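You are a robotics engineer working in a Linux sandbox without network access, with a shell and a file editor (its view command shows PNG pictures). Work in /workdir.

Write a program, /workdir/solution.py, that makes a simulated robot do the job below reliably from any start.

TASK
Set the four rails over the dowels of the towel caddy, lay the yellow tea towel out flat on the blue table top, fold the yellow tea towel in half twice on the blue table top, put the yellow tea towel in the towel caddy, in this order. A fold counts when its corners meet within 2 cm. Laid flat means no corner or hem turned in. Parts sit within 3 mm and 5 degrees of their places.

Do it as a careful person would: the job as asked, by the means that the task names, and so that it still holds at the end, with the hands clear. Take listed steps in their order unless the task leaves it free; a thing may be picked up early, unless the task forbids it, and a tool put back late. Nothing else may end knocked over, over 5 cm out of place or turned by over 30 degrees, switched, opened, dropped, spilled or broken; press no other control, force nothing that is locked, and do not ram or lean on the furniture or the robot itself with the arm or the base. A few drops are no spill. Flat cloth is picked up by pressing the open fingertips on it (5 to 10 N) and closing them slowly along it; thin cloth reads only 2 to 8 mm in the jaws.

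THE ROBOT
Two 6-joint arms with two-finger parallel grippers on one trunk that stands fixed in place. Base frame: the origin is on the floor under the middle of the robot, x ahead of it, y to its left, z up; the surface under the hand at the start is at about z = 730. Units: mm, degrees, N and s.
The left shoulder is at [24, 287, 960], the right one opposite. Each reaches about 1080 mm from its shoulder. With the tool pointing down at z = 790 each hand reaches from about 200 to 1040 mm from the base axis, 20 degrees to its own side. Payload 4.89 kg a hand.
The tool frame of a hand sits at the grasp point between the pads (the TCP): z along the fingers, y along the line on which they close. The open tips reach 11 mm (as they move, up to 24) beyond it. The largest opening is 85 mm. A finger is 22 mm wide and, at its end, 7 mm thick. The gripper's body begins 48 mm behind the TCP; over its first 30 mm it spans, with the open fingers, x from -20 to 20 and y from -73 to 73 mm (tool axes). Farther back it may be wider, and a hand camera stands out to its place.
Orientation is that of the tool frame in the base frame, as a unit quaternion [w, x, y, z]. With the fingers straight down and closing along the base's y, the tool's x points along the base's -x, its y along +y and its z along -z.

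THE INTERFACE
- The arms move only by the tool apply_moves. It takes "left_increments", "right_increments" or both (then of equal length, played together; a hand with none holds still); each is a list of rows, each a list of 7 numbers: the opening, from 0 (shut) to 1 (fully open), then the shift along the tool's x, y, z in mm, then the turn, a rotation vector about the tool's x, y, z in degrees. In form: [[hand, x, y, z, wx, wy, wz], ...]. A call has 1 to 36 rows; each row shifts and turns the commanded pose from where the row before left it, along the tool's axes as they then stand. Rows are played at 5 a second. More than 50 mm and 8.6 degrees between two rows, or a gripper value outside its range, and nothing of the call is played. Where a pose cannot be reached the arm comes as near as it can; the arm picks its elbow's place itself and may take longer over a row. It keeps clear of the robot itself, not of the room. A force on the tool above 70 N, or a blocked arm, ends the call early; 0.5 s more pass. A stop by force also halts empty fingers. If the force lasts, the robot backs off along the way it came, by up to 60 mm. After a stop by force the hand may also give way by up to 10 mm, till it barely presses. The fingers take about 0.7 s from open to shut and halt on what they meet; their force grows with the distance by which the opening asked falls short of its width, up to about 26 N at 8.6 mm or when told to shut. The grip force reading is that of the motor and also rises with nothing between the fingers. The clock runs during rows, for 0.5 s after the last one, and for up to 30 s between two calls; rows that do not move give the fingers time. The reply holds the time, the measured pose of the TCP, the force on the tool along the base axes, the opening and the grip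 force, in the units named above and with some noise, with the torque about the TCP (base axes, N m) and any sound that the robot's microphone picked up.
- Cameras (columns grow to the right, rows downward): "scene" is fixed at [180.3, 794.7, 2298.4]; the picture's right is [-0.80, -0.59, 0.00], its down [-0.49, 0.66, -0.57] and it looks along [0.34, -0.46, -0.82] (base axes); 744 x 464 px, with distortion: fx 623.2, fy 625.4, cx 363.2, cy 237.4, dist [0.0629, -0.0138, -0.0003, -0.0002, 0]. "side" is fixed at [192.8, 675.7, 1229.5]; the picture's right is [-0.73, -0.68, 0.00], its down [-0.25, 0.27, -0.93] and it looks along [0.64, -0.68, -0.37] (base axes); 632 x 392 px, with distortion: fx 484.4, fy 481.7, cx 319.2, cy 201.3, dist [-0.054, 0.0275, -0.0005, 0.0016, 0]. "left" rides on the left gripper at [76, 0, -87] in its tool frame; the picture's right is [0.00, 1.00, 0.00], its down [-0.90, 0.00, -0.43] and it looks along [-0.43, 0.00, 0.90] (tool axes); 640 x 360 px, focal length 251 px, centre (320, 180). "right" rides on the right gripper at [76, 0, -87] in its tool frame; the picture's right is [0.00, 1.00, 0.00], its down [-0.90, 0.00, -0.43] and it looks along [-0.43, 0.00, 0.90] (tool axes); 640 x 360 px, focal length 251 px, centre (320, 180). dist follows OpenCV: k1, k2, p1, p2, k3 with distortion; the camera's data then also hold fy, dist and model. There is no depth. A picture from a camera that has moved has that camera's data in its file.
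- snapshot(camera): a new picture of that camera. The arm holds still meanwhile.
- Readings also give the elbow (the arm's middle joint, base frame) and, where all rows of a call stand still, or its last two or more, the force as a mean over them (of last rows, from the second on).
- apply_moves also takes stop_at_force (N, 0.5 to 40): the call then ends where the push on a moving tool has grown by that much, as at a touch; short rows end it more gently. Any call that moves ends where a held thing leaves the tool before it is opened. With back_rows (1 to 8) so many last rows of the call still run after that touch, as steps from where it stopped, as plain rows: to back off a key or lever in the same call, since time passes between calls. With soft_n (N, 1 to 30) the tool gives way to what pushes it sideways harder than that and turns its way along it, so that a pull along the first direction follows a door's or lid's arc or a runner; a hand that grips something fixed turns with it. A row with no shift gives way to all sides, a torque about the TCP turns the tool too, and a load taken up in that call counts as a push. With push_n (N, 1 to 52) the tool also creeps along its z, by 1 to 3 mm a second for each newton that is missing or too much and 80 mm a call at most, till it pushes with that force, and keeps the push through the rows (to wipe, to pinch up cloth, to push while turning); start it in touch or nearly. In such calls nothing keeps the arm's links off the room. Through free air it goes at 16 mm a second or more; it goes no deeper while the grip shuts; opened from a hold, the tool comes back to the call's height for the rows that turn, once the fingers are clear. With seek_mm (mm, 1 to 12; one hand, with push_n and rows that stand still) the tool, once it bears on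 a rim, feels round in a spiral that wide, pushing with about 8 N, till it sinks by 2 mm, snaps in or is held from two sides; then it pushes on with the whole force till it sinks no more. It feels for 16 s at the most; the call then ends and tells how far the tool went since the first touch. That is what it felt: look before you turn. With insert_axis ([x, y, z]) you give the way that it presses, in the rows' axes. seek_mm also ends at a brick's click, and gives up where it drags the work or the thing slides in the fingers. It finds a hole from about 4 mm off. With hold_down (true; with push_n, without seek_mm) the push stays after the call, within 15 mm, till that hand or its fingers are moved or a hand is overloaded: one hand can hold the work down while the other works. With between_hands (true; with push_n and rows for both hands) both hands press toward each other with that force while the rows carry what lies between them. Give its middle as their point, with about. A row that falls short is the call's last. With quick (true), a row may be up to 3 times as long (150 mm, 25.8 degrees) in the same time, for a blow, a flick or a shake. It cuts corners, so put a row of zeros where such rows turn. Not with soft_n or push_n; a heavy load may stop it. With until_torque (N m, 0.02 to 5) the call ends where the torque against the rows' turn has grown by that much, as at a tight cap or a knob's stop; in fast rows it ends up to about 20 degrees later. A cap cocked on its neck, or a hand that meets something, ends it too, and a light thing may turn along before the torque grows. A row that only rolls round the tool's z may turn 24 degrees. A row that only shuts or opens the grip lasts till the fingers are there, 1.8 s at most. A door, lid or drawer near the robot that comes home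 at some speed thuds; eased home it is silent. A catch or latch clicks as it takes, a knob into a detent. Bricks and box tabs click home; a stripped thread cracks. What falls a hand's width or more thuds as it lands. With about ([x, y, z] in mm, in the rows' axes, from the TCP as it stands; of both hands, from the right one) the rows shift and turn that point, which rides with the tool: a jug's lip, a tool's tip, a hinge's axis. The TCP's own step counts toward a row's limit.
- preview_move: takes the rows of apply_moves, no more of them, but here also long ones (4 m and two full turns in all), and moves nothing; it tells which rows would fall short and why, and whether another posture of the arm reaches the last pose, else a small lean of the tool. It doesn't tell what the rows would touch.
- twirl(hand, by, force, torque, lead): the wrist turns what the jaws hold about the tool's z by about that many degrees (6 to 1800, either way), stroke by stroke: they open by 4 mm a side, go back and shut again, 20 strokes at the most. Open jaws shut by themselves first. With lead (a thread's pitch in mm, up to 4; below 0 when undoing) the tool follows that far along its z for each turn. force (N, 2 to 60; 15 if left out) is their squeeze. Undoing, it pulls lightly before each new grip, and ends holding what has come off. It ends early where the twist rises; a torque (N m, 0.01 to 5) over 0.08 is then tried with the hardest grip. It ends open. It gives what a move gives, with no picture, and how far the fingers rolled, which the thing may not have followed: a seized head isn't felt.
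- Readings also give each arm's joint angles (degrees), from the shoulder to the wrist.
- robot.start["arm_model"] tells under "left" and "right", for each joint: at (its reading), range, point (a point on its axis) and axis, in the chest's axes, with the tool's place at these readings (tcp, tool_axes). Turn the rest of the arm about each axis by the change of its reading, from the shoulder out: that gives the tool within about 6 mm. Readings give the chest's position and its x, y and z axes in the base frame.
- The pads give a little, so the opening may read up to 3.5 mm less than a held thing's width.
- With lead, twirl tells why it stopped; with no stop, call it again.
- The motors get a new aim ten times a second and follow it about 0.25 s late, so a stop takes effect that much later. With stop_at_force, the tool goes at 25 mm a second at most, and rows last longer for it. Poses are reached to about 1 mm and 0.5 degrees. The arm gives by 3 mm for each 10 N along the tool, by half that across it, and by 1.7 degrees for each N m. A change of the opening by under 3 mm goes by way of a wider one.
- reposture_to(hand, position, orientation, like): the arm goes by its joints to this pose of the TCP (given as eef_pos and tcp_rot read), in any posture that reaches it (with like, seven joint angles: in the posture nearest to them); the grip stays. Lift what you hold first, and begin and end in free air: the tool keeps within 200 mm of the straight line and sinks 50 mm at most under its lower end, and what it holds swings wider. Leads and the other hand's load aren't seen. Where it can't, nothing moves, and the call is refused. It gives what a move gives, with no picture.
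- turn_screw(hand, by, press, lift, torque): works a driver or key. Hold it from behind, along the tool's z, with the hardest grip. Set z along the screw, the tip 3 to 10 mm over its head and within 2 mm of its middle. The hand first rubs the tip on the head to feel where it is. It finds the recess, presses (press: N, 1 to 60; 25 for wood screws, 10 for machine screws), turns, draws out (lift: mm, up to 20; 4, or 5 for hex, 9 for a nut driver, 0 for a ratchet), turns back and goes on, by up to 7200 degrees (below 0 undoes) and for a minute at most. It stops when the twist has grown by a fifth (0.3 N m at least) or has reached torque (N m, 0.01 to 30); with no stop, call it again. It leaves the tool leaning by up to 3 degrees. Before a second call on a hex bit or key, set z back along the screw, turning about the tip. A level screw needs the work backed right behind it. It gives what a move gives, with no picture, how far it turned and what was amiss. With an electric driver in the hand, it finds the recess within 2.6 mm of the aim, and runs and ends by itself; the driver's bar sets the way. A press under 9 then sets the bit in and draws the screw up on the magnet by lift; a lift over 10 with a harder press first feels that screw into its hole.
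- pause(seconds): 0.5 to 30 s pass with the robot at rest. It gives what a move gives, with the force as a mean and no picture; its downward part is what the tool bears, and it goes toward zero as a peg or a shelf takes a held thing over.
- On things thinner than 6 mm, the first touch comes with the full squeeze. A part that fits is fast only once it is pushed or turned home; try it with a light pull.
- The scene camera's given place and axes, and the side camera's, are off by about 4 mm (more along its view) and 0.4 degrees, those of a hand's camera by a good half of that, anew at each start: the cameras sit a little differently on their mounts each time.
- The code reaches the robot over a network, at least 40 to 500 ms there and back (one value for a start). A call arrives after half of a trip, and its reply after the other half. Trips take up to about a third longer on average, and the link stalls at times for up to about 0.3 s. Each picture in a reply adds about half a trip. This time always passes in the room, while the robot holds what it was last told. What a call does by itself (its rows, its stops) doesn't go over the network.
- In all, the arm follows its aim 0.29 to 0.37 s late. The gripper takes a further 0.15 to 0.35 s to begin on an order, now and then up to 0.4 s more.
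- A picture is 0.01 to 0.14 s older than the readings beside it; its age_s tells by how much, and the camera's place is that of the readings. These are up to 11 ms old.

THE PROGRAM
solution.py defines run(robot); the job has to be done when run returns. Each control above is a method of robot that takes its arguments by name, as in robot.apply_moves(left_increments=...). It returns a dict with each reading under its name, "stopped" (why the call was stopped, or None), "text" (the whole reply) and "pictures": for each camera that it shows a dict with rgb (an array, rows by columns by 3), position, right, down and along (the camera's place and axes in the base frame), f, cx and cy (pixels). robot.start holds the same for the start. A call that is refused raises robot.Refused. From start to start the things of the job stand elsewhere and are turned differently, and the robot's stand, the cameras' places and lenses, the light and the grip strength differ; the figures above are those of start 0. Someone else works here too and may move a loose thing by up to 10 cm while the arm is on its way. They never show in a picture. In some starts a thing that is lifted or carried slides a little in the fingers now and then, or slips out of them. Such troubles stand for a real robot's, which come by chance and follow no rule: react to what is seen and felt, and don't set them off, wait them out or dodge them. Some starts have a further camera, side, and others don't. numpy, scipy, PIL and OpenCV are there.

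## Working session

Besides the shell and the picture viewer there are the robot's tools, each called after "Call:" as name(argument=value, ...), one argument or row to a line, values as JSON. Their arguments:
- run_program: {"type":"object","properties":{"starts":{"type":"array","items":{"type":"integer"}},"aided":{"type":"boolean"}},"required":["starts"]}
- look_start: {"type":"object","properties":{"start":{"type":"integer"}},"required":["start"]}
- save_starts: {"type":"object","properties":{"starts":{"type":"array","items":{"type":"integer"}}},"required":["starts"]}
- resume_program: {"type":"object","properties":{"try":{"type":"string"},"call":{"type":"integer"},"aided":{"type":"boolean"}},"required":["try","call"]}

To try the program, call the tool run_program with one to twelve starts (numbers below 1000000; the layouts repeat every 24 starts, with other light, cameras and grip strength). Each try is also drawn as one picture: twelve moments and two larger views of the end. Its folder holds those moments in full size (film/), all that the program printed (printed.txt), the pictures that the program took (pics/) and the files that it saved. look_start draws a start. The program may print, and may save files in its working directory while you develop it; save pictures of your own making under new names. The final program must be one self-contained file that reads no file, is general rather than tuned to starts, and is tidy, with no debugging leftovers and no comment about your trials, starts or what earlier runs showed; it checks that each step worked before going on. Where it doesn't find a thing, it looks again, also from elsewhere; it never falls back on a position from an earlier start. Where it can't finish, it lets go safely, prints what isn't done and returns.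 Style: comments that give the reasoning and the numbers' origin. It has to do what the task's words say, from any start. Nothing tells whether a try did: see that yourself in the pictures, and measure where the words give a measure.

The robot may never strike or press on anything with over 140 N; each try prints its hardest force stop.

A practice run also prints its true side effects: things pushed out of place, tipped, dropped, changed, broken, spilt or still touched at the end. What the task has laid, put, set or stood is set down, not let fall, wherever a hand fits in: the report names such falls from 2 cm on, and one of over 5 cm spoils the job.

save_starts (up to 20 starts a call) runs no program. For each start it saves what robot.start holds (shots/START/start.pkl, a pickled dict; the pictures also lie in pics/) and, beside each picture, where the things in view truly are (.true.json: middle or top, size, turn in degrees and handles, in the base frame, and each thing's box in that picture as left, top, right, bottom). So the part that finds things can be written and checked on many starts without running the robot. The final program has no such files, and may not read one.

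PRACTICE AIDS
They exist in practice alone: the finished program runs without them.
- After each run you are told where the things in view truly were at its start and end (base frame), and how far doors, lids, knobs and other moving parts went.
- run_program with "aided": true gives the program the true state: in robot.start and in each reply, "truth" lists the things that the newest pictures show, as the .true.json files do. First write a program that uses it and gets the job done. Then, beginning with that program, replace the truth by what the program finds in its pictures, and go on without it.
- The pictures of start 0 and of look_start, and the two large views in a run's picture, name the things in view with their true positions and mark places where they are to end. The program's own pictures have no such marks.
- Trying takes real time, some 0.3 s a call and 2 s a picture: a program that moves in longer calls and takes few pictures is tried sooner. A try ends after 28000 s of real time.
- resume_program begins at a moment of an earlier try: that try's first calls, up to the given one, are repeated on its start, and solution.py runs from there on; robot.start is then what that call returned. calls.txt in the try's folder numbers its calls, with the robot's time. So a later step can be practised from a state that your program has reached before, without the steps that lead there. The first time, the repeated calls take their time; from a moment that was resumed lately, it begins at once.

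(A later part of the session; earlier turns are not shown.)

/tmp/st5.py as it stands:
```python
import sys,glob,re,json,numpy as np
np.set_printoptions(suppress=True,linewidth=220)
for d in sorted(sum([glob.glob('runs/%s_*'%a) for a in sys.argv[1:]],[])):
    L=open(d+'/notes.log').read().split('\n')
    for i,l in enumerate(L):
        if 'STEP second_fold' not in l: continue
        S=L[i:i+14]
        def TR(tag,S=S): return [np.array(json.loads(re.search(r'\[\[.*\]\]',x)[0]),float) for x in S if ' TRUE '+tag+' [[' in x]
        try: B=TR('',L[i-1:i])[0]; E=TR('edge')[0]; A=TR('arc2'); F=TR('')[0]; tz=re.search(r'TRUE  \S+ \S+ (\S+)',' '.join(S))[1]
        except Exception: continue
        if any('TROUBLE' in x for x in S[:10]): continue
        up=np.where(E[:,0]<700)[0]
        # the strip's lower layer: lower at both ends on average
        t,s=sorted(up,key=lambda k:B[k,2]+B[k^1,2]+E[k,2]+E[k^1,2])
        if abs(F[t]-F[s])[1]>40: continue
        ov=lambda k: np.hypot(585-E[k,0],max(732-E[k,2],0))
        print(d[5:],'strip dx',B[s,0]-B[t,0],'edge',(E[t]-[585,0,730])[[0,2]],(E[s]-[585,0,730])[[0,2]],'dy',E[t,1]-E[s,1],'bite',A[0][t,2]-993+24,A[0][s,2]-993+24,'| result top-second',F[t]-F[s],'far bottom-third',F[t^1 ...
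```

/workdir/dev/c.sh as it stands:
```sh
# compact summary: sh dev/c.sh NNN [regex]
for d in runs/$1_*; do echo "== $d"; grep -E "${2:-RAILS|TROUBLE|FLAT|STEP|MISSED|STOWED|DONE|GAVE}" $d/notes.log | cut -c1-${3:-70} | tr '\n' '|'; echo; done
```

Call:
run_program(
  starts=[61,62,63,64,66,67,68,70,73,74,75,77],
  aided=true,
)

```text
start 61: the program ran to its end; ended at 12 s after 6 calls; force stops 0; side effects: none; picture: runs/054_start61/film.png
truly, at the start (base frame, mm): caddy rail middle [796.0, -277.0, 750.0], turned -2.0 degrees; caddy rail middle [745.0, -375.0, 750.0], turned -3.0 degrees; caddy rail middle [810.0, -539.0, 750.0], turned 179.0 degrees; caddy rail middle [727.0, -496.0, 750.0], turned 5.0 degrees; yellow tea towel middle [863.0, 241.0, 753.0], its own corners [[947.0, 294.0, 734.0], [935.0, 163.0, 734.0], [870.0, 224.0, 777.0], [851.0, 364.0, 731.0]], 24% lying open; blue table top top [860.0, 10.0, 730.0], turned -90.0 degrees; towel caddy top [785.0, -125.0, 742.0], turned -90.0 degrees; towel caddy middle [785.0, -125.0, 743.0], turned -90.0 degrees
truly, at the end (base frame, mm): caddy rail middle [796.0, -277.0, 750.0], turned -2.0 degrees; caddy rail middle [745.0, -375.0, 750.0], turned -3.0 degrees; caddy rail middle [810.0, -539.0, 750.0], turned 179.0 degrees; caddy rail middle [727.0, -496.0, 750.0], turned 5.0 degrees; yellow tea towel middle [863.0, 241.0, 753.0], its own corners [[947.0, 294.0, 734.0], [935.0, 163.0, 734.0], [870.0, 224.0, 777.0], [851.0, 364.0, 731.0]], 24% lying open; blue table top top [860.0, 10.0, 730.0], turned -90.0 degrees; towel caddy top [785.0, -125.0, 742.0], turned -90.0 degrees
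CRASH TypeError('Station.calibrate() takes 2 positional arguments but 3 were given') 6

start 62: the program ran to its end; ended at 12 s after 6 calls; force stops 0; side effects: none; picture: runs/054_start62/film.png
truly, at the start (base frame, mm): caddy rail middle [783.0, -230.0, 750.0], turned -3.0 degrees; caddy rail middle [821.0, -294.0, 750.0], turned 0.0 degrees; caddy rail middle [733.0, -340.0, 750.0], turned 2.0 degrees; caddy rail middle [899.0, -432.0, 750.0], turned 0.0 degrees; yellow tea towel middle [842.0, 313.0, 755.0], its own corners [[890.0, 410.0, 731.0], [937.0, 268.0, 734.0], [863.0, 299.0, 782.0], [744.0, 413.0, 731.0]], 22% lying open; blue table top top [860.0, 60.0, 730.0], turned -90.0 degrees; towel caddy top [785.0, -75.0, 742.0], turned -90.0 degrees; towel caddy middle [785.0, -75.0, 743.0], turned -90.0 degrees
truly, at the end (base frame, mm): caddy rail middle [783.0, -230.0, 750.0], turned -3.0 degrees; caddy rail middle [821.0, -294.0, 750.0], turned 0.0 degrees; caddy rail middle [733.0, -340.0, 750.0], turned 2.0 degrees; caddy rail middle [899.0, -432.0, 750.0], turned 0.0 degrees; yellow tea towel middle [842.0, 313.0, 755.0], its own corners [[890.0, 410.0, 731.0], [937.0, 268.0, 734.0], [863.0, 299.0, 782.0], [744.0, 413.0, 731.0]], 22% lying open; blue table top top [860.0, 60.0, 730.0], turned -90.0 degrees; towel caddy top [785.0, -75.0, 742.0], turned -90.0 degrees
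CRASH TypeError('Station.calibrate() takes 2 positional arguments but 3 were given') 6

start 63: the program ran to its end; ended at 13 s after 6 calls; force stops 0; side effects: none; picture: runs/054_start63/film.png
truly, at the start (base frame, mm): caddy rail middle [765.0, -386.0, 750.0], turned -178.0 degrees; caddy rail middle [839.0, -451.0, 750.0], turned -1.0 degrees; caddy rail middle [811.0, -638.0, 750.0], turned -145.0 degrees; caddy rail middle [820.0, -512.0, 750.0], turned -11.0 degrees; yellow tea towel middle [818.0, 129.0, 754.0], its own corners [[893.0, 180.0, 731.0], [889.0, 58.0, 733.0], [843.0, 79.0, 790.0], [816.0, 227.0, 731.0]], 21% lying open; blue table top top [860.0, -90.0, 730.0], turned -90.0 degrees; towel caddy top [785.0, -225.0, 742.0], turned -90.0 degrees; towel caddy middle [785.0, -225.0, 743.0], turned -90.0 degrees
truly, at the end (base frame, mm): caddy rail middle [765.0, -386.0, 750.0], turned -178.0 degrees; caddy rail middle [839.0, -451.0, 750.0], turned -1.0 degrees; caddy rail middle [811.0, -638.0, 750.0], turned -145.0 degrees; caddy rail middle [820.0, -512.0, 750.0], turned -11.0 degrees; yellow tea towel middle [818.0, 129.0, 754.0], its own corners [[893.0, 180.0, 731.0], [889.0, 58.0, 733.0], [843.0, 79.0, 790.0], [816.0, 227.0, 731.0]], 21% lying open; blue table top top [860.0, -90.0, 730.0], turned -90.0 degrees; towel caddy top [785.0, -225.0, 742.0], turned -90.0 degrees; towel caddy middle [785.0, -225.0, 743.0], turned -90.0 degrees
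CRASH TypeError('Station.calibrate() takes 2 positional arguments but 3 were given') 6

start 64: the program ran to its end; ended at 12 s after 6 calls; force stops 0; side effects: none; picture: runs/054_start64/film.png
truly, at the start (base frame, mm): caddy rail middle [760.0, -446.0, 750.0], turned 1.0 degrees; caddy rail middle [807.0, -274.0, 750.0], turned 0.0 degrees; caddy rail middle [767.0, -338.0, 750.0], turned 10.0 degrees; caddy rail middle [736.0, -530.0, 750.0], turned 14.0 degrees; yellow tea towel middle [783.0, 260.0, 752.0], its own corners [[864.0, 309.0, 731.0], [846.0, 176.0, 733.0], [769.0, 246.0, 803.0], [807.0, 366.0, 734.0]], 23% lying open; blue table top top [860.0, 10.0, 730.0], turned -90.0 degrees; towel caddy top [785.0, -125.0, 742.0], turned -90.0 degrees; towel caddy middle [785.0, -125.0, 743.0], turned -90.0 degrees
truly, at the end (base frame, mm): caddy rail middle [760.0, -446.0, 750.0], turned 1.0 degrees; caddy rail middle [807.0, -274.0, 750.0], turned 0.0 degrees; caddy rail middle [767.0, -338.0, 750.0], turned 10.0 degrees; caddy rail middle [736.0, -530.0, 750.0], turned 14.0 degrees; yellow tea towel middle [783.0, 260.0, 752.0], its own corners [[864.0, 309.0, 731.0], [846.0, 176.0, 733.0], [769.0, 246.0, 803.0], [807.0, 366.0, 734.0]], 23% lying open; blue table top top [860.0, 10.0, 730.0], turned -90.0 degrees; towel caddy top [785.0, -125.0, 742.0], turned -90.0 degrees
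CRASH TypeError('Station.calibrate() takes 2 positional arguments but 3 were given') 6

start 66: the program ran to its end; ended at 12 s after 6 calls; force stops 0; side effects: none; picture: runs/054_start66/film.png
truly, at the start (base frame, mm): caddy rail middle [763.0, -190.0, 750.0], turned 6.0 degrees; caddy rail middle [807.0, -246.0, 750.0], turned -6.0 degrees; caddy rail middle [823.0, -428.0, 750.0], turned -171.0 degrees; caddy rail middle [738.0, -327.0, 750.0], turned 18.0 degrees; yellow tea towel middle [785.0, 436.0, 754.0], its own corners [[846.0, 504.0, 731.0], [864.0, 382.0, 733.0], [797.0, 376.0, 812.0], [739.0, 549.0, 731.0]], 22% lying open; blue table top top [860.0, 110.0, 730.0], turned -90.0 degrees; towel caddy top [785.0, -25.0, 742.0], turned -90.0 degrees; towel caddy middle [785.0, -25.0, 743.0], turned -90.0 degrees
truly, at the end (base frame, mm): caddy rail middle [763.0, -190.0, 750.0], turned 6.0 degrees; caddy rail middle [807.0, -246.0, 750.0], turned -6.0 degrees; caddy rail middle [823.0, -428.0, 750.0], turned -171.0 degrees; caddy rail middle [738.0, -327.0, 750.0], turned 18.0 degrees; yellow tea towel middle [785.0, 436.0, 754.0], its own corners [[846.0, 504.0, 731.0], [864.0, 382.0, 733.0], [797.0, 376.0, 812.0], [739.0, 549.0, 731.0]], 22% lying open; blue table top top [860.0, 110.0, 730.0], turned -90.0 degrees; towel caddy top [785.0, -25.0, 742.0], turned -90.0 degrees; tea towel middle [350.0, -768.0, 915.0], its own corners [[191.0, -643.0, 913.0], [193.0, -648.0, 915.0], [199.0, -647.0, 916.0], [204.0, -648.0, 918.0]], 26% lying open
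CRASH TypeError('Station.calibrate() takes 2 positional arguments but 3 were given') 6

start 67: the program ran to its end; ended at 13 s after 6 calls; force stops 0; side effects: none; picture: runs/054_start67/film.png
truly, at the start (base frame, mm): caddy rail middle [785.0, -220.0, 750.0], turned 4.0 degrees; caddy rail middle [753.0, -463.0, 750.0], turned -17.0 degrees; caddy rail middle [834.0, -307.0, 750.0], turned 8.0 degrees; caddy rail middle [868.0, -385.0, 750.0], turned -178.0 degrees; yellow tea towel middle [844.0, 374.0, 753.0], its own corners [[910.0, 443.0, 731.0], [926.0, 321.0, 733.0], [854.0, 331.0, 805.0], [834.0, 475.0, 737.0]], 22% lying open; blue table top top [860.0, 110.0, 730.0], turned -90.0 degrees; towel caddy top [785.0, -25.0, 742.0], turned -90.0 degrees; tea towel middle [350.0, -768.0, 915.0], its own corners [[191.0, -643.0, 913.0], [193.0, -648.0, 915.0], [199.0, -647.0, 916.0], [204.0, -648.0, 918.0]], 26% lying open; top left unit drawer middle [270.0, -856.0, 776.0], slid to 0.0 (shut 0.0, open 600.0); towel caddy middle [785.0, -25.0, 743.0], turned -90.0 degrees
truly, at the end (base frame, mm): caddy rail middle [785.0, -220.0, 750.0], turned 4.0 degrees; caddy rail middle [753.0, -463.0, 750.0], turned -17.0 degrees; caddy rail middle [834.0, -307.0, 750.0], turned 8.0 degrees; caddy rail middle [868.0, -385.0, 750.0], turned -178.0 degrees; yellow tea towel middle [844.0, 374.0, 753.0], its own corners [[910.0, 443.0, 731.0], [926.0, 321.0, 733.0], [854.0, 331.0, 805.0], [834.0, 475.0, 737.0]], 22% lying open; blue table top top [860.0, 110.0, 730.0], turned -90.0 degrees; towel caddy top [785.0, -25.0, 742.0], turned -90.0 degrees; tea towel middle [350.0, -768.0, 915.0], its own corners [[191.0, -643.0, 913.0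], [193.0, -648.0, 915.0], [199.0, -647.0, 916.0], [204.0, -648.0, 918.0]], 26% lying open
truly, parts that move: top left unit drawer slides from 0 (shut) to 600 (open) mm: 0 at the start, 0 to 0 on the way, 0 at the end
CRASH TypeError('Station.calibrate() takes 2 positional arguments but 3 were given') 6

start 68: the program ran to its end; ended at 14 s after 6 calls; force stops 0; side effects: none; picture: runs/054_start68/film.png
truly, at the start (base frame, mm): caddy rail middle [811.0, -634.0, 750.0], turned 10.0 degrees; caddy rail middle [720.0, -422.0, 750.0], turned -6.0 degrees; caddy rail middle [771.0, -491.0, 750.0], turned -2.0 degrees; caddy rail middle [816.0, -557.0, 750.0], turned -3.0 degrees; yellow tea towel middle [832.0, 120.0, 754.0], its own corners [[872.0, 211.0, 731.0], [935.0, 94.0, 733.0], [855.0, 82.0, 808.0], [754.0, 207.0, 731.0]], 22% lying open; blue table top top [860.0, -90.0, 730.0], turned -90.0 degrees; towel caddy top [785.0, -225.0, 742.0], turned -90.0 degrees; towel caddy middle [785.0, -225.0, 743.0], turned -90.0 degrees
truly, at the end (base frame, mm): caddy rail middle [811.0, -634.0, 750.0], turned 10.0 degrees; caddy rail middle [720.0, -422.0, 750.0], turned -6.0 degrees; caddy rail middle [771.0, -491.0, 750.0], turned -2.0 degrees; caddy rail middle [816.0, -557.0, 750.0], turned -3.0 degrees; yellow tea towel middle [832.0, 120.0, 754.0], its own corners [[872.0, 211.0, 731.0], [935.0, 94.0, 733.0], [855.0, 82.0, 808.0], [754.0, 207.0, 731.0]], 22% lying open; blue table top top [860.0, -90.0, 730.0], turned -90.0 degrees; towel caddy top [785.0, -225.0, 742.0], turned -90.0 degrees; towel caddy middle [785.0, -225.0, 743.0], turned -90.0 degrees
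CRASH TypeError('Station.calibrate() takes 2 positional arguments but 3 were given') 6

start 70: the program ran to its end; ended at 11 s after 6 calls; force stops 0; side effects: none; picture: runs/054_start70/film.png
truly, at the start (base frame, mm): caddy rail middle [790.0, -187.0, 750.0], turned -5.0 degrees; caddy rail middle [792.0, -239.0, 750.0], turned -2.0 degrees; caddy rail middle [789.0, -278.0, 750.0], turned 0.0 degrees; caddy rail middle [668.0, -415.0, 750.0], turned -113.0 degrees; yellow tea towel middle [732.0, 344.0, 755.0], its own corners [[785.0, 425.0, 731.0], [823.0, 303.0, 732.0], [748.0, 295.0, 815.0], [696.0, 440.0, 735.0]], 21% lying open; blue table top top [860.0, 110.0, 730.0], turned -90.0 degrees; towel caddy top [785.0, -25.0, 742.0], turned -90.0 degrees; towel caddy middle [785.0, -25.0, 743.0], turned -90.0 degrees
truly, at the end (base frame, mm): caddy rail middle [790.0, -187.0, 750.0], turned -5.0 degrees; caddy rail middle [792.0, -239.0, 750.0], turned -2.0 degrees; caddy rail middle [789.0, -278.0, 750.0], turned 0.0 degrees; caddy rail middle [668.0, -415.0, 750.0], turned -113.0 degrees; yellow tea towel middle [732.0, 344.0, 755.0], its own corners [[785.0, 425.0, 731.0], [823.0, 303.0, 732.0], [748.0, 295.0, 815.0], [696.0, 440.0, 735.0]], 21% lying open; blue table top top [860.0, 110.0, 730.0], turned -90.0 degrees; towel caddy top [785.0, -25.0, 742.0], turned -90.0 degrees; tea towel middle [350.0, -768.0, 915.0], its own corners [[191.0, -643.0, 913.0], [193.0, -648.0, 915.0], [199.0, -647.0, 916.0], [204.0, -648.0, 918.0]], 26% lying open
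CRASH TypeError('Station.calibrate() takes 2 positional arguments but 3 were given') 6

start 73: the program ran to its end; ended at 11 s after 6 calls; force stops 0; side effects: none; picture: runs/054_start73/film.png
truly, at the start (base frame, mm): caddy rail middle [797.0, -193.0, 750.0], turned 0.0 degrees; caddy rail middle [757.0, -230.0, 750.0], turned -2.0 degrees; caddy rail middle [775.0, -413.0, 750.0], turned -39.0 degrees; caddy rail middle [794.0, -295.0, 750.0], turned -1.0 degrees; yellow tea towel middle [823.0, 409.0, 753.0], its own corners [[873.0, 494.0, 731.0], [917.0, 377.0, 732.0], [849.0, 350.0, 805.0], [769.0, 504.0, 731.0]], 23% lying open; blue table top top [860.0, 110.0, 730.0], turned -90.0 degrees; towel caddy top [785.0, -25.0, 742.0], turned -90.0 degrees; towel caddy middle [785.0, -25.0, 743.0], turned -90.0 degrees; caddy leaflet middle [1044.0, -80.0, 870.0], turned -90.0 degrees
truly, at the end (base frame, mm): caddy rail middle [797.0, -193.0, 750.0], turned 0.0 degrees; caddy rail middle [757.0, -230.0, 750.0], turned -2.0 degrees; caddy rail middle [775.0, -413.0, 750.0], turned -39.0 degrees; caddy rail middle [794.0, -295.0, 750.0], turned -1.0 degrees; yellow tea towel middle [823.0, 409.0, 753.0], its own corners [[873.0, 494.0, 731.0], [917.0, 377.0, 732.0], [849.0, 350.0, 805.0], [769.0, 504.0, 731.0]], 23% lying open; blue table top top [860.0, 110.0, 730.0], turned -90.0 degrees; towel caddy top [785.0, -25.0, 742.0], turned -90.0 degrees; tea towel middle [350.0, -768.0, 915.0], its own corners [[191.0, -643.0, 913.0], [193.0, -648.0, 915.0], [199.0, -647.0, 916.0], [204.0, -648.0, 918.0]], 26% lying open
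CRASH TypeError('Station.calibrate() takes 2 positional arguments but 3 were given') 6

start 74: the program ran to its end; ended at 11 s after 6 calls; force stops 0; side effects: none; picture: runs/054_start74/film.png
truly, at the start (base frame, mm): caddy rail middle [828.0, -200.0, 750.0], turned -1.0 degrees; caddy rail middle [716.0, -438.0, 750.0], turned 167.0 degrees; caddy rail middle [762.0, -257.0, 750.0], turned -10.0 degrees; caddy rail middle [782.0, -336.0, 750.0], turned 168.0 degrees; yellow tea towel middle [746.0, 408.0, 753.0], its own corners [[792.0, 498.0, 731.0], [849.0, 373.0, 732.0], [791.0, 370.0, 792.0], [696.0, 488.0, 734.0]], 22% lying open; blue table top top [860.0, 110.0, 730.0], turned -90.0 degrees; towel caddy top [785.0, -25.0, 742.0], turned -90.0 degrees; towel caddy middle [785.0, -25.0, 743.0], turned -90.0 degrees
truly, at the end (base frame, mm): caddy rail middle [828.0, -200.0, 750.0], turned -1.0 degrees; caddy rail middle [716.0, -438.0, 750.0], turned 167.0 degrees; caddy rail middle [762.0, -257.0, 750.0], turned -10.0 degrees; caddy rail middle [782.0, -336.0, 750.0], turned 168.0 degrees; yellow tea towel middle [746.0, 408.0, 753.0], its own corners [[792.0, 498.0, 731.0], [849.0, 373.0, 732.0], [791.0, 370.0, 792.0], [696.0, 488.0, 734.0]], 22% lying open; blue table top top [860.0, 110.0, 730.0], turned -90.0 degrees; towel caddy top [785.0, -25.0, 742.0], turned -90.0 degrees; tea towel middle [350.0, -768.0, 915.0], its own corners [[191.0, -643.0, 913.0], [193.0, -648.0, 915.0], [199.0, -647.0, 916.0], [204.0, -648.0, 918.0]], 26% lying open
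CRASH TypeError('Station.calibrate() takes 2 positional arguments but 3 were given') 6

start 75: the program ran to its end; ended at 11 s after 6 calls; force stops 0; side effects: none; picture: runs/054_start75/film.png
truly, at the start (base frame, mm): caddy rail middle [764.0, -191.0, 750.0], turned 4.0 degrees; caddy rail middle [722.0, -240.0, 750.0], turned 4.0 degrees; caddy rail middle [755.0, -308.0, 750.0], turned 2.0 degrees; caddy rail middle [826.0, -392.0, 750.0], turned 24.0 degrees; yellow tea towel middle [740.0, 403.0, 752.0], its own corners [[803.0, 478.0, 731.0], [820.0, 350.0, 732.0], [771.0, 357.0, 791.0], [727.0, 498.0, 736.0]], 21% lying open; blue table top top [860.0, 110.0, 730.0], turned -90.0 degrees; towel caddy top [785.0, -25.0, 742.0], turned -90.0 degrees; towel caddy middle [785.0, -25.0, 743.0], turned -90.0 degrees
truly, at the end (base frame, mm): caddy rail middle [764.0, -191.0, 750.0], turned 4.0 degrees; caddy rail middle [722.0, -240.0, 750.0], turned 4.0 degrees; caddy rail middle [755.0, -308.0, 750.0], turned 2.0 degrees; caddy rail middle [826.0, -392.0, 750.0], turned 24.0 degrees; yellow tea towel middle [740.0, 403.0, 752.0], its own corners [[803.0, 478.0, 731.0], [820.0, 350.0, 732.0], [771.0, 357.0, 791.0], [727.0, 498.0, 736.0]], 21% lying open; blue table top top [860.0, 110.0, 730.0], turned -90.0 degrees; towel caddy top [785.0, -25.0, 742.0], turned -90.0 degrees; tea towel middle [350.0, -768.0, 915.0], its own corners [[191.0, -643.0, 913.0], [193.0, -648.0, 915.0], [199.0, -647.0, 916.0], [204.0, -648.0, 918.0]], 26% lying open
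CRASH TypeError('Station.calibrate() takes 2 positional arguments but 3 were given') 6

start 77: the program ran to its end; ended at 11 s after 6 calls; force stops 0; side effects: none; picture: runs/054_start77/film.png
truly, at the start (base frame, mm): caddy rail middle [771.0, -194.0, 750.0], turned -3.0 degrees; caddy rail middle [822.0, -276.0, 750.0], turned -8.0 degrees; caddy rail middle [709.0, -325.0, 750.0], turned -179.0 degrees; caddy rail middle [843.0, -412.0, 750.0], turned 25.0 degrees; yellow tea towel middle [841.0, 341.0, 753.0], its own corners [[927.0, 387.0, 731.0], [903.0, 262.0, 731.0], [837.0, 311.0, 803.0], [865.0, 443.0, 742.0]], 22% lying open; blue table top top [860.0, 110.0, 730.0], turned -90.0 degrees; towel caddy top [785.0, -25.0, 742.0], turned -90.0 degrees; towel caddy middle [785.0, -25.0, 743.0], turned -90.0 degrees; caddy leaflet middle [1044.0, -80.0, 870.0], turned -90.0 degrees
truly, at the end (base frame, mm): caddy rail middle [771.0, -194.0, 750.0], turned -3.0 degrees; caddy rail middle [822.0, -276.0, 750.0], turned -8.0 degrees; caddy rail middle [709.0, -325.0, 750.0], turned -179.0 degrees; caddy rail middle [843.0, -412.0, 750.0], turned 25.0 degrees; yellow tea towel middle [841.0, 341.0, 753.0], its own corners [[927.0, 387.0, 731.0], [903.0, 262.0, 731.0], [837.0, 311.0, 803.0], [865.0, 443.0, 742.0]], 22% lying open; blue table top top [860.0, 110.0, 730.0], turned -90.0 degrees; towel caddy top [785.0, -25.0, 742.0], turned -90.0 degrees; tea towel middle [350.0, -768.0, 915.0], its own corners [[191.0, -643.0, 913.0], [193.0, -648.0, 915.0], [199.0, -647.0, 916.0], [204.0, -648.0, 918.0]], 26% lying open
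CRASH TypeError('Station.calibrate() takes 2 positional arguments but 3 were given') 6
```

```bash
cd /workdir; sh dev/c.sh 054 "TROUBLE|FLAT|MISSED|DONE|END" 60 | tr '\n' ' '; echo; python3 /tmp/st5.py 054; python3 /tmp/st2.py 054
```

```text
== runs/054_start61  == runs/054_start62  == runs/054_start63  == runs/054_start64  == runs/054_start66  == runs/054_start67  == runs/054_start68  == runs/054_start70  == runs/054_start73  == runs/054_start74  == runs/054_start75  == runs/054_start77  
nan
nan/tmp/st2.py:21: RuntimeWarning: Mean of empty slice.
  R=np.array(rows); print(R.mean(0).round(1)); print(R.std(0).round(1)); print(np.corrcoef(R.T)[4].round(2))
numpy/_core/_methods.py:144: RuntimeWarning: invalid value encountered in scalar divide
  ret = ret.dtype.type(ret / rcount)
numpy/_core/_methods.py:222: RuntimeWarning: Degrees of freedom <= 0 for slice
  ret = _var(a, axis=axis, dtype=dtype, out=out, ddof=ddof,
numpy/_core/_methods.py:180: RuntimeWarning: invalid value encountered in divide
  arrmean = um.true_divide(arrmean, div, out=arrmean,
numpy/_core/_methods.py:214: RuntimeWarning: invalid value encountered in scalar divide
  ret = ret.dtype.type(ret / rcount)
numpy/lib/_function_base_impl.py:571: RuntimeWarning: Mean of empty slice.
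  avg = a.mean(axis, **keepdims_kw)
numpy/_core/_methods.py:136: RuntimeWarning: invalid value encountered in divide
  ret = um.true_divide(
numpy/lib/_function_base_impl.py:3057: RuntimeWarning: Degrees of freedom <= 0 for slice
  c = cov(x, y, rowvar, dtype=dtype)
numpy/lib/_function_base_impl.py:2914: RuntimeWarning: divide by zero encountered in divide
  c *= np.true_divide(1, fact)
numpy/lib/_function_base_impl.py:2914: RuntimeWarning: invalid value encountered in multiply
  c *= np.true_divide(1, fact)
Traceback (most recent call last):
  File "/tmp/st2.py", line 21, in <module>
    R=np.array(rows); print(R.mean(0).round(1)); print(R.std(0).round(1)); print(np.corrcoef(R.T)[4].round(2))
                                                                                 ~~~~~~~~~~~~~~~~^^^
IndexError: invalid index to scalar variable.
```

```bash
cd /workdir; cat dev/xlib.py; cat dev/ex24.py; cat dev/ex28.py; cat dev/mk.sh; wc -l dev/p*.py
```

```text
import time
LOGS=[]
def LOG(*a): open("moves.log","a").write(" ".join(map(str,a))+"\n")
Z=730
def things(a,name): return [t for t in a.now['truth'] if t['name']==name]
def snap(a,c):
    r=a.robot.snapshot(camera=c); a.now.update(r); return r['pictures'][c]
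def tw(a,c='scene'):
    snap(a,c); t=things(a,'yellow tea towel')
    if not t: snap(a,'scene'); t=things(a,'yellow tea towel')
    t=t[0]; C=np.array(t['own_corners']); print('TOWEL',C.astype(int).tolist(),t['lies_open'],t['top_z'],[round(np.linalg.norm(C[i]-C[i-1])) for i in range(4)],'call',N[0]); return C
N=[0]; LIMIT=[1e9]
class Stop(Exception): pass
class Count:
    def __init__(s,r): s.r=r; s.start=r.start; s.Refused=r.Refused
    def __getattr__(s,k):
        def f(**kw):
            N[0]+=1; r=getattr(s.r,k)(**kw)
            if r.get('time',0)>LIMIT[0]: NOTE('END'); raise Stop()
            return r
        return f
def pinch(a,spots,w=40,force=7,rows=3,lift=40):
    a.follow({h:[(at(p,840),R,w),(at(p,768),)] for h,(p,R) in spots.items()})
    for h,(p,R) in spots.items():
        a.go(h,at(p,735),step=6,stop_at_force=4,rest=0)
        a.follow({h:[(None,None,w*(1-i/rows)) for i in range(rows+1)]},push_n=force)
        a.go(h,a.aim[h][0]+[0,0,8])
    a.follow({h:[(a.aim[h][0]+[0,0,lift],)] for h in spots})
    print('PINCH',[a.width(h) for h in spots])
def drag(a,h,p,q,R=DOWN,force=4,w=0):
    R=a.lean(h,at(p,750),R)
    a.follow({h:[(at(p,840),R,w),(at(p,768),)]})
    a.go(h,at(p,735),step=6,stop_at_force=3,rest=0)
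    a.go(h,at(q,a.aim[h][0][2]),step=10,push_n=force)
    a.go(h,a.aim[h][0]+[0,0,60])
def hem_pinch(a,h,E,v,bite,w,rise,force=7,rows=3,yaw=None,lift=30,end=None):
    """E hem point, v outward unit; inner finger `rise` higher than the outer."""
    u=np.array([v[1],-v[0]]); R0=facing(heading(u) if yaw is None else yaw)
    def RR(w): return turn([u[0],u[1],0],-np.degrees(np.arcsin(rise/(max(w,end or w0)+7))))@R0
    w0=w
    R=RR(w); P=at(E-v*(bite-w/2),0)-R[:,2]*20*[1,1,0]
    a.follow({h:[(at(P,820),R,w),(at(P,766),)]})
    a.go(h,at(P,735),step=6,stop_at_force=4,rest=0)
    a.follow({h:[(None,None,w)]*2},push_n=force,rest=3)
    print('  touch z',a.pose(h)[0][2],'F',a.force(h),'torque',np.array(a.now[h+'_torque'])[:2]@u)
    a.follow({h:[(None,RR(w*(1-i/rows)),w*(1-i/rows)) for i in range(1,rows+1)]},push_n=force)
    z=a.pose(h)[0]; w1=a.width(h)
    a.go(h,a.aim[h][0]+[0,0,lift],R0)
    print('PINCH',(bite,w,rise,force),z,w1,a.width(h))
    return P[:2]
np.set_printoptions(suppress=True,linewidth=200)
def NOTE(*a): open("notes.log","a").write("[%d] "%N[0]+" ".join(map(str,a))+"\n")
def run(robot):
    import traceback
    try: main(Count(robot))
    except Stop: pass
    except Exception as e:
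        open("trace.log","w").write(traceback.format_exc()); print("CRASH",repr(e)[:150],N[0])
ST=[None]
def SHOW(view,o):
    z=TABLE+3
    img=np.stack([view.read(view.rgb[...,k],o.plan,z) for k in (2,1,0)],-1).astype(np.uint8)
    img[o.mask & ~ndimage.binary_erosion(o.mask)]=(0,0,255)
    cv2.imwrite("o%04d.png"%N[0],img[::-1,::-1])
def TRUTH(tag,cam=None):
    a=ST[0].arms
    if 'truth' not in a.now: return
    if cam: snap(a,cam)
    t=things(a,'yellow tea towel')
    if not t: return NOTE('TRUE',tag,'unseen')
    t=t[0]; C=np.array(t['own_corners'])
    NOTE('TRUE',tag,str(C.astype(int).tolist()).replace(' ',''),t['lies_open'],t['top_z'],[round(np.linalg.norm(C[i]-C[i-1])) for i in range(4)])
    return C
def SNAP(c=None):
    a=ST[0].arms; snap(a,c if c else 'side' if 'side' in a.robot.start['pictures'] else 'scene')
def begin(robot):
    st=Station(robot); ST[0]=st
    st.park('left'); st.find_caddy(); st.park('right')
    try: st.calibrate('left',[((0,0),450,0),((0,0),370,-90),((-70,50),240,0),((0,20),400,70),((0,150),400,0)])
    except Trouble as e: NOTE('TROUBLE',e)
    return st
def SHOW2(view,mask,tip):
    img=view.rgb[...,::-1].astype(np.uint8).copy(); img[mask & ~ndimage.binary_erosion(mask)]=(0,0,255)
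    if tip is not None: cv2.circle(img,tuple(int(v) for v in view.pixel(tip[:2],tip[2])),5,(0,255,0),1)
    cv2.imwrite("h%04d.png"%N[0],img[::-1,::-1])
def REP(o):
    m,ang,size=o.box(); e=o.side(-1)
    NOTE('SEEN box',m.round(),round(ang,1),size.round(),'area',round(o.area/TOWEL.prod(),2),'slack',round(o.slack(),1),'bl',round(o.bluntness(),1),'xmin',round(o.rim[:,0].min()),'hem',o.hems().round().astype(int).tolist(),round(o.stray(*e)))
    TRUTH('')
def SHOW3(view,m):
    plan=grid(m-150,m+150,1.5); img=np.stack([view.read(view.rgb[...,k],plan,TABLE+6) for k in (2,1,0)],-1).astype(np.uint8)
    cv2.rectangle(img,(70,70),(130,130),(0,0,255),1); cv2.imwrite("s%04d.png"%N[0],img[::-1,::-1])
def main(robot):
    LIMIT[0]=1150
    j=Job(robot); ST[0]=j.station; j.run()
def main(robot):
    LIMIT[0]=640
    st=begin(robot); c=Cloth(st); f=Folder(c)
    o=Spreader(c).run(); NOTE('FLAT',st.arms.now['time'])
    try:
        o=f.fold(o); NOTE('DONE',st.arms.now['time'])
    except Trouble as e: NOTE('TROUBLE',e)
cd /workdir; cat dev/p1_motion.py dev/p2_vision.py dev/p3_rails.py $(ls dev/p4*.py dev/p5*.py dev/p6*.py dev/p7*.py 2>/dev/null) dev/xlib.py "$@" > solution.py; python3 -m py_compile solution.py
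  188 dev/p1_motion.py
  249 dev/p2_vision.py
  344 dev/p3_rails.py
  164 dev/p4_outline.py
  475 dev/p5_towel.py
  132 dev/p6_fold.py
   63 dev/p7_job.py
 1615 total
```

```bash
cd /workdir; cat dev/p6_fold.py
```

```text
# ---------------------------------------------------------------- folding and putting away

STRIP = TOWEL / [1, 2]
PACKET = TOWEL / 2


class Folder:
    """Folds the flat towel, long hem to long hem and then end to end, and lays it in the caddy."""

    def __init__(self, cloth):
        self.cloth, self.station = cloth, cloth.station

    def fold(self, flat):
        """Both folds; returns the outline of the packet."""
        self.attempt(self.first_fold, flat, TOWEL)
        strip = self.measure(STRIP)
        for _ in range(3):
            if abs(wrap(strip.box()[1], 180)) > 12:
                self.swing_strip(strip)
                strip = self.measure(STRIP)
        self.attempt(self.second_fold, strip, STRIP)
        return self.measure(PACKET)

    def put_away(self, packet):
        self.swing_packet(packet)
        self.station.park("left")
        self.station.find_caddy()
        self.cloth.measure_top()
        self.attempt(self.stow, self.measure(PACKET), PACKET)
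        self.station.park("left")
        caddy = self.station.caddy
        stowed = Outline(self.station.look("right", caddy[:2], 470), self.cloth.top, BOARD_TOP + 8)
        beyond = (np.abs((stowed.rim - caddy[:2]) @ rotation2(caddy[2])) - BOARD / 2 + RAIL_THICK).max()
        SHOW(self.station.view("right"), stowed); REP(stowed); NOTE("STOWED", round(beyond, 1))
        if beyond > 8 or stowed.area < 0.65 * PACKET.prod():
            raise Trouble("the towel does not lie folded inside the caddy")

    def attempt(self, step, outline, size):
        """A missed grip leaves the towel as it was, so the step is tried again after a new look."""
        for _ in range(3):
            try:
                NOTE("STEP", step.__name__)
                return step(outline)
            except Missed as missed:
                print("folding:", missed); NOTE("MISSED", missed)
                self.cloth.recover()
                outline = self.measure(size)
        raise Trouble("the towel cannot be gripped")

    def measure(self, size):
        """The towel's outline, if it has this size; corners that miss each other make it larger."""
        self.station.park("right")
        outline = self.cloth.survey()
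        if np.abs(outline.box()[2] - size).max() > 19:
            raise Trouble("the towel's corners do not meet")
        return outline

    def first_fold(self, flat):
        """Hung from the middles of its short hems, the towel falls into two equal halves."""
        cloth = self.cloth
        far, near = flat.side(1), flat.side(-1)
        middles = (far + near) / 2
        left = unit(middles[0] - middles[1])
        grip = {h: m - 14 * SIDE[h] * left for h, m in zip(HANDS, middles)}
        for h in HANDS:
            cloth.pinch(h, grip[h], heading(-left), opening=52)
        span, (x, y) = np.linalg.norm(grip["left"] - grip["right"]) - 4, middles.mean(0)
        R = {h: pitched(h, 0, splay=0) for h in HANDS}
        cloth.abreast(y, span, R, (x - cloth.near, 40), (x - cloth.near, 185))
        cloth.iron(cloth.lane, span, R, STRIP[1], STRIP[1] + 12)
        cloth.let_go(*HANDS, away=(30, 0), opening=20)

    def swing_strip(self, strip):
        """Turn the strip by a quarter, so that one end can be taken at the table's edge."""
        cloth = self.cloth
        middle, angle, _ = strip.box()
        angle = wrap(angle - 45, 180) + 45
        goal = np.array([cloth.near + 260, cloth.middle])
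        # The fingertips turn with the cloth, or they would twist it. It gets away from the edge early.
        cloth.draw(**{h: [(middle + np.sin(k * np.pi / 2) * (goal - middle) + arm * direction((1 - k) * angle), -k * angle)
                          for k in np.linspace(0, 1, 7)] for h, arm in (("left", 90), ("right", -160))})

    def second_fold(self, strip):
        """Take the near end and carry it over to the far one."""
        cloth = self.cloth
        y, span = cloth.take_near_side(strip, layers=2, overhang=26)
        cloth.lift_near_side(y, span, (-50, 130, 35), (-70, 225, 20), (30, 240, 0))
        ends = cloth.outline(self.station.view("left")).side(1)
        left = unit(ends[0] - ends[1])
        ahead = -across(left)
        NOTE("far", ends.round().tolist()); TRUTH("arc2")
        R = {h: turn(UP, heading(ahead)) @ pitched(h, 0) for h in HANDS}

        def toward(corner, *way, **options):
            # Blur puts a rim 3 mm too far out and a tip 3 mm too far in, so the grip is nearer the rim than planned.
            goal = {"left": corner - (INSET - 6) * left, "right": corner - (INSET - 6 + span) * left}
            # A hand that must lean forward to reach has one finger lower, and stays higher by as much.
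            more = {h: 15 * abs(cloth.reach(h, goal[h], 0, R[h])[1][2, 1]) for h in HANDS}
            cloth.carry(**{h: [(goal[h] - short * ahead, z + more[h], R[h]) for short, z in way] for h in HANDS}, rest=1, **options)

        toward(ends[0], (140, 170), (85, 85), step=20)
        # The lower half may have been drawn along on the way, so its corner is found once more.
        corner = cloth.outline(self.station.view("left")).corner(ahead + 0.6 * left).tip
        NOTE("far", corner.round()); TRUTH("arc2")
        toward(corner if np.linalg.norm(corner - ends[0]) < 60 else ends[0], (39, 14), step=10, stop_at_force=15)
        cloth.let_go(*HANDS, away=52 * ahead, rise=-2, opening=19)

    def swing_packet(self, packet):
        """Turn the packet's open end to the table's edge: held there, none of its four layers can shift."""
        cloth = self.cloth
        middle, angle, _ = packet.box()
        by = 180 - wrap(angle, 180)
        turning = np.array([cloth.near + 165, cloth.middle])
        cloth.draw(opening=FULL_OPENING, left=[(middle, -90), (turning, -80), (turning, by - 90), (turning - [15, 40], by - 90)])

    def stow(self, packet):
        """Draw the packet into the caddy over its near rail."""
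        cloth, caddy = self.cloth, self.station.caddy
        y, span = cloth.take_near_side(packet, layers=4, overhang=28)
        cloth.lift_near_side(y, span, (60, 300, 0))
        along = direction(caddy[2])

        def over_caddy(*way, **options):
            cloth.carry(**{h: [(caddy[:2] + x * along + SIDE[h] * span / 2 * across(along), z, turn(UP, caddy[2]) @ pitched(h, 0)) for x, z in way]
                           for h in HANDS}, **options)

        over_caddy((-140, 300), (-180, 300), (-180, 240), (-110, 205), (20, 105), step=20)
        over_caddy((84, 28), step=5, stop_at_force=15)
        TRUTH("down", "left")
        cloth.let_go(*HANDS, away=28 * along, opening=20)
```

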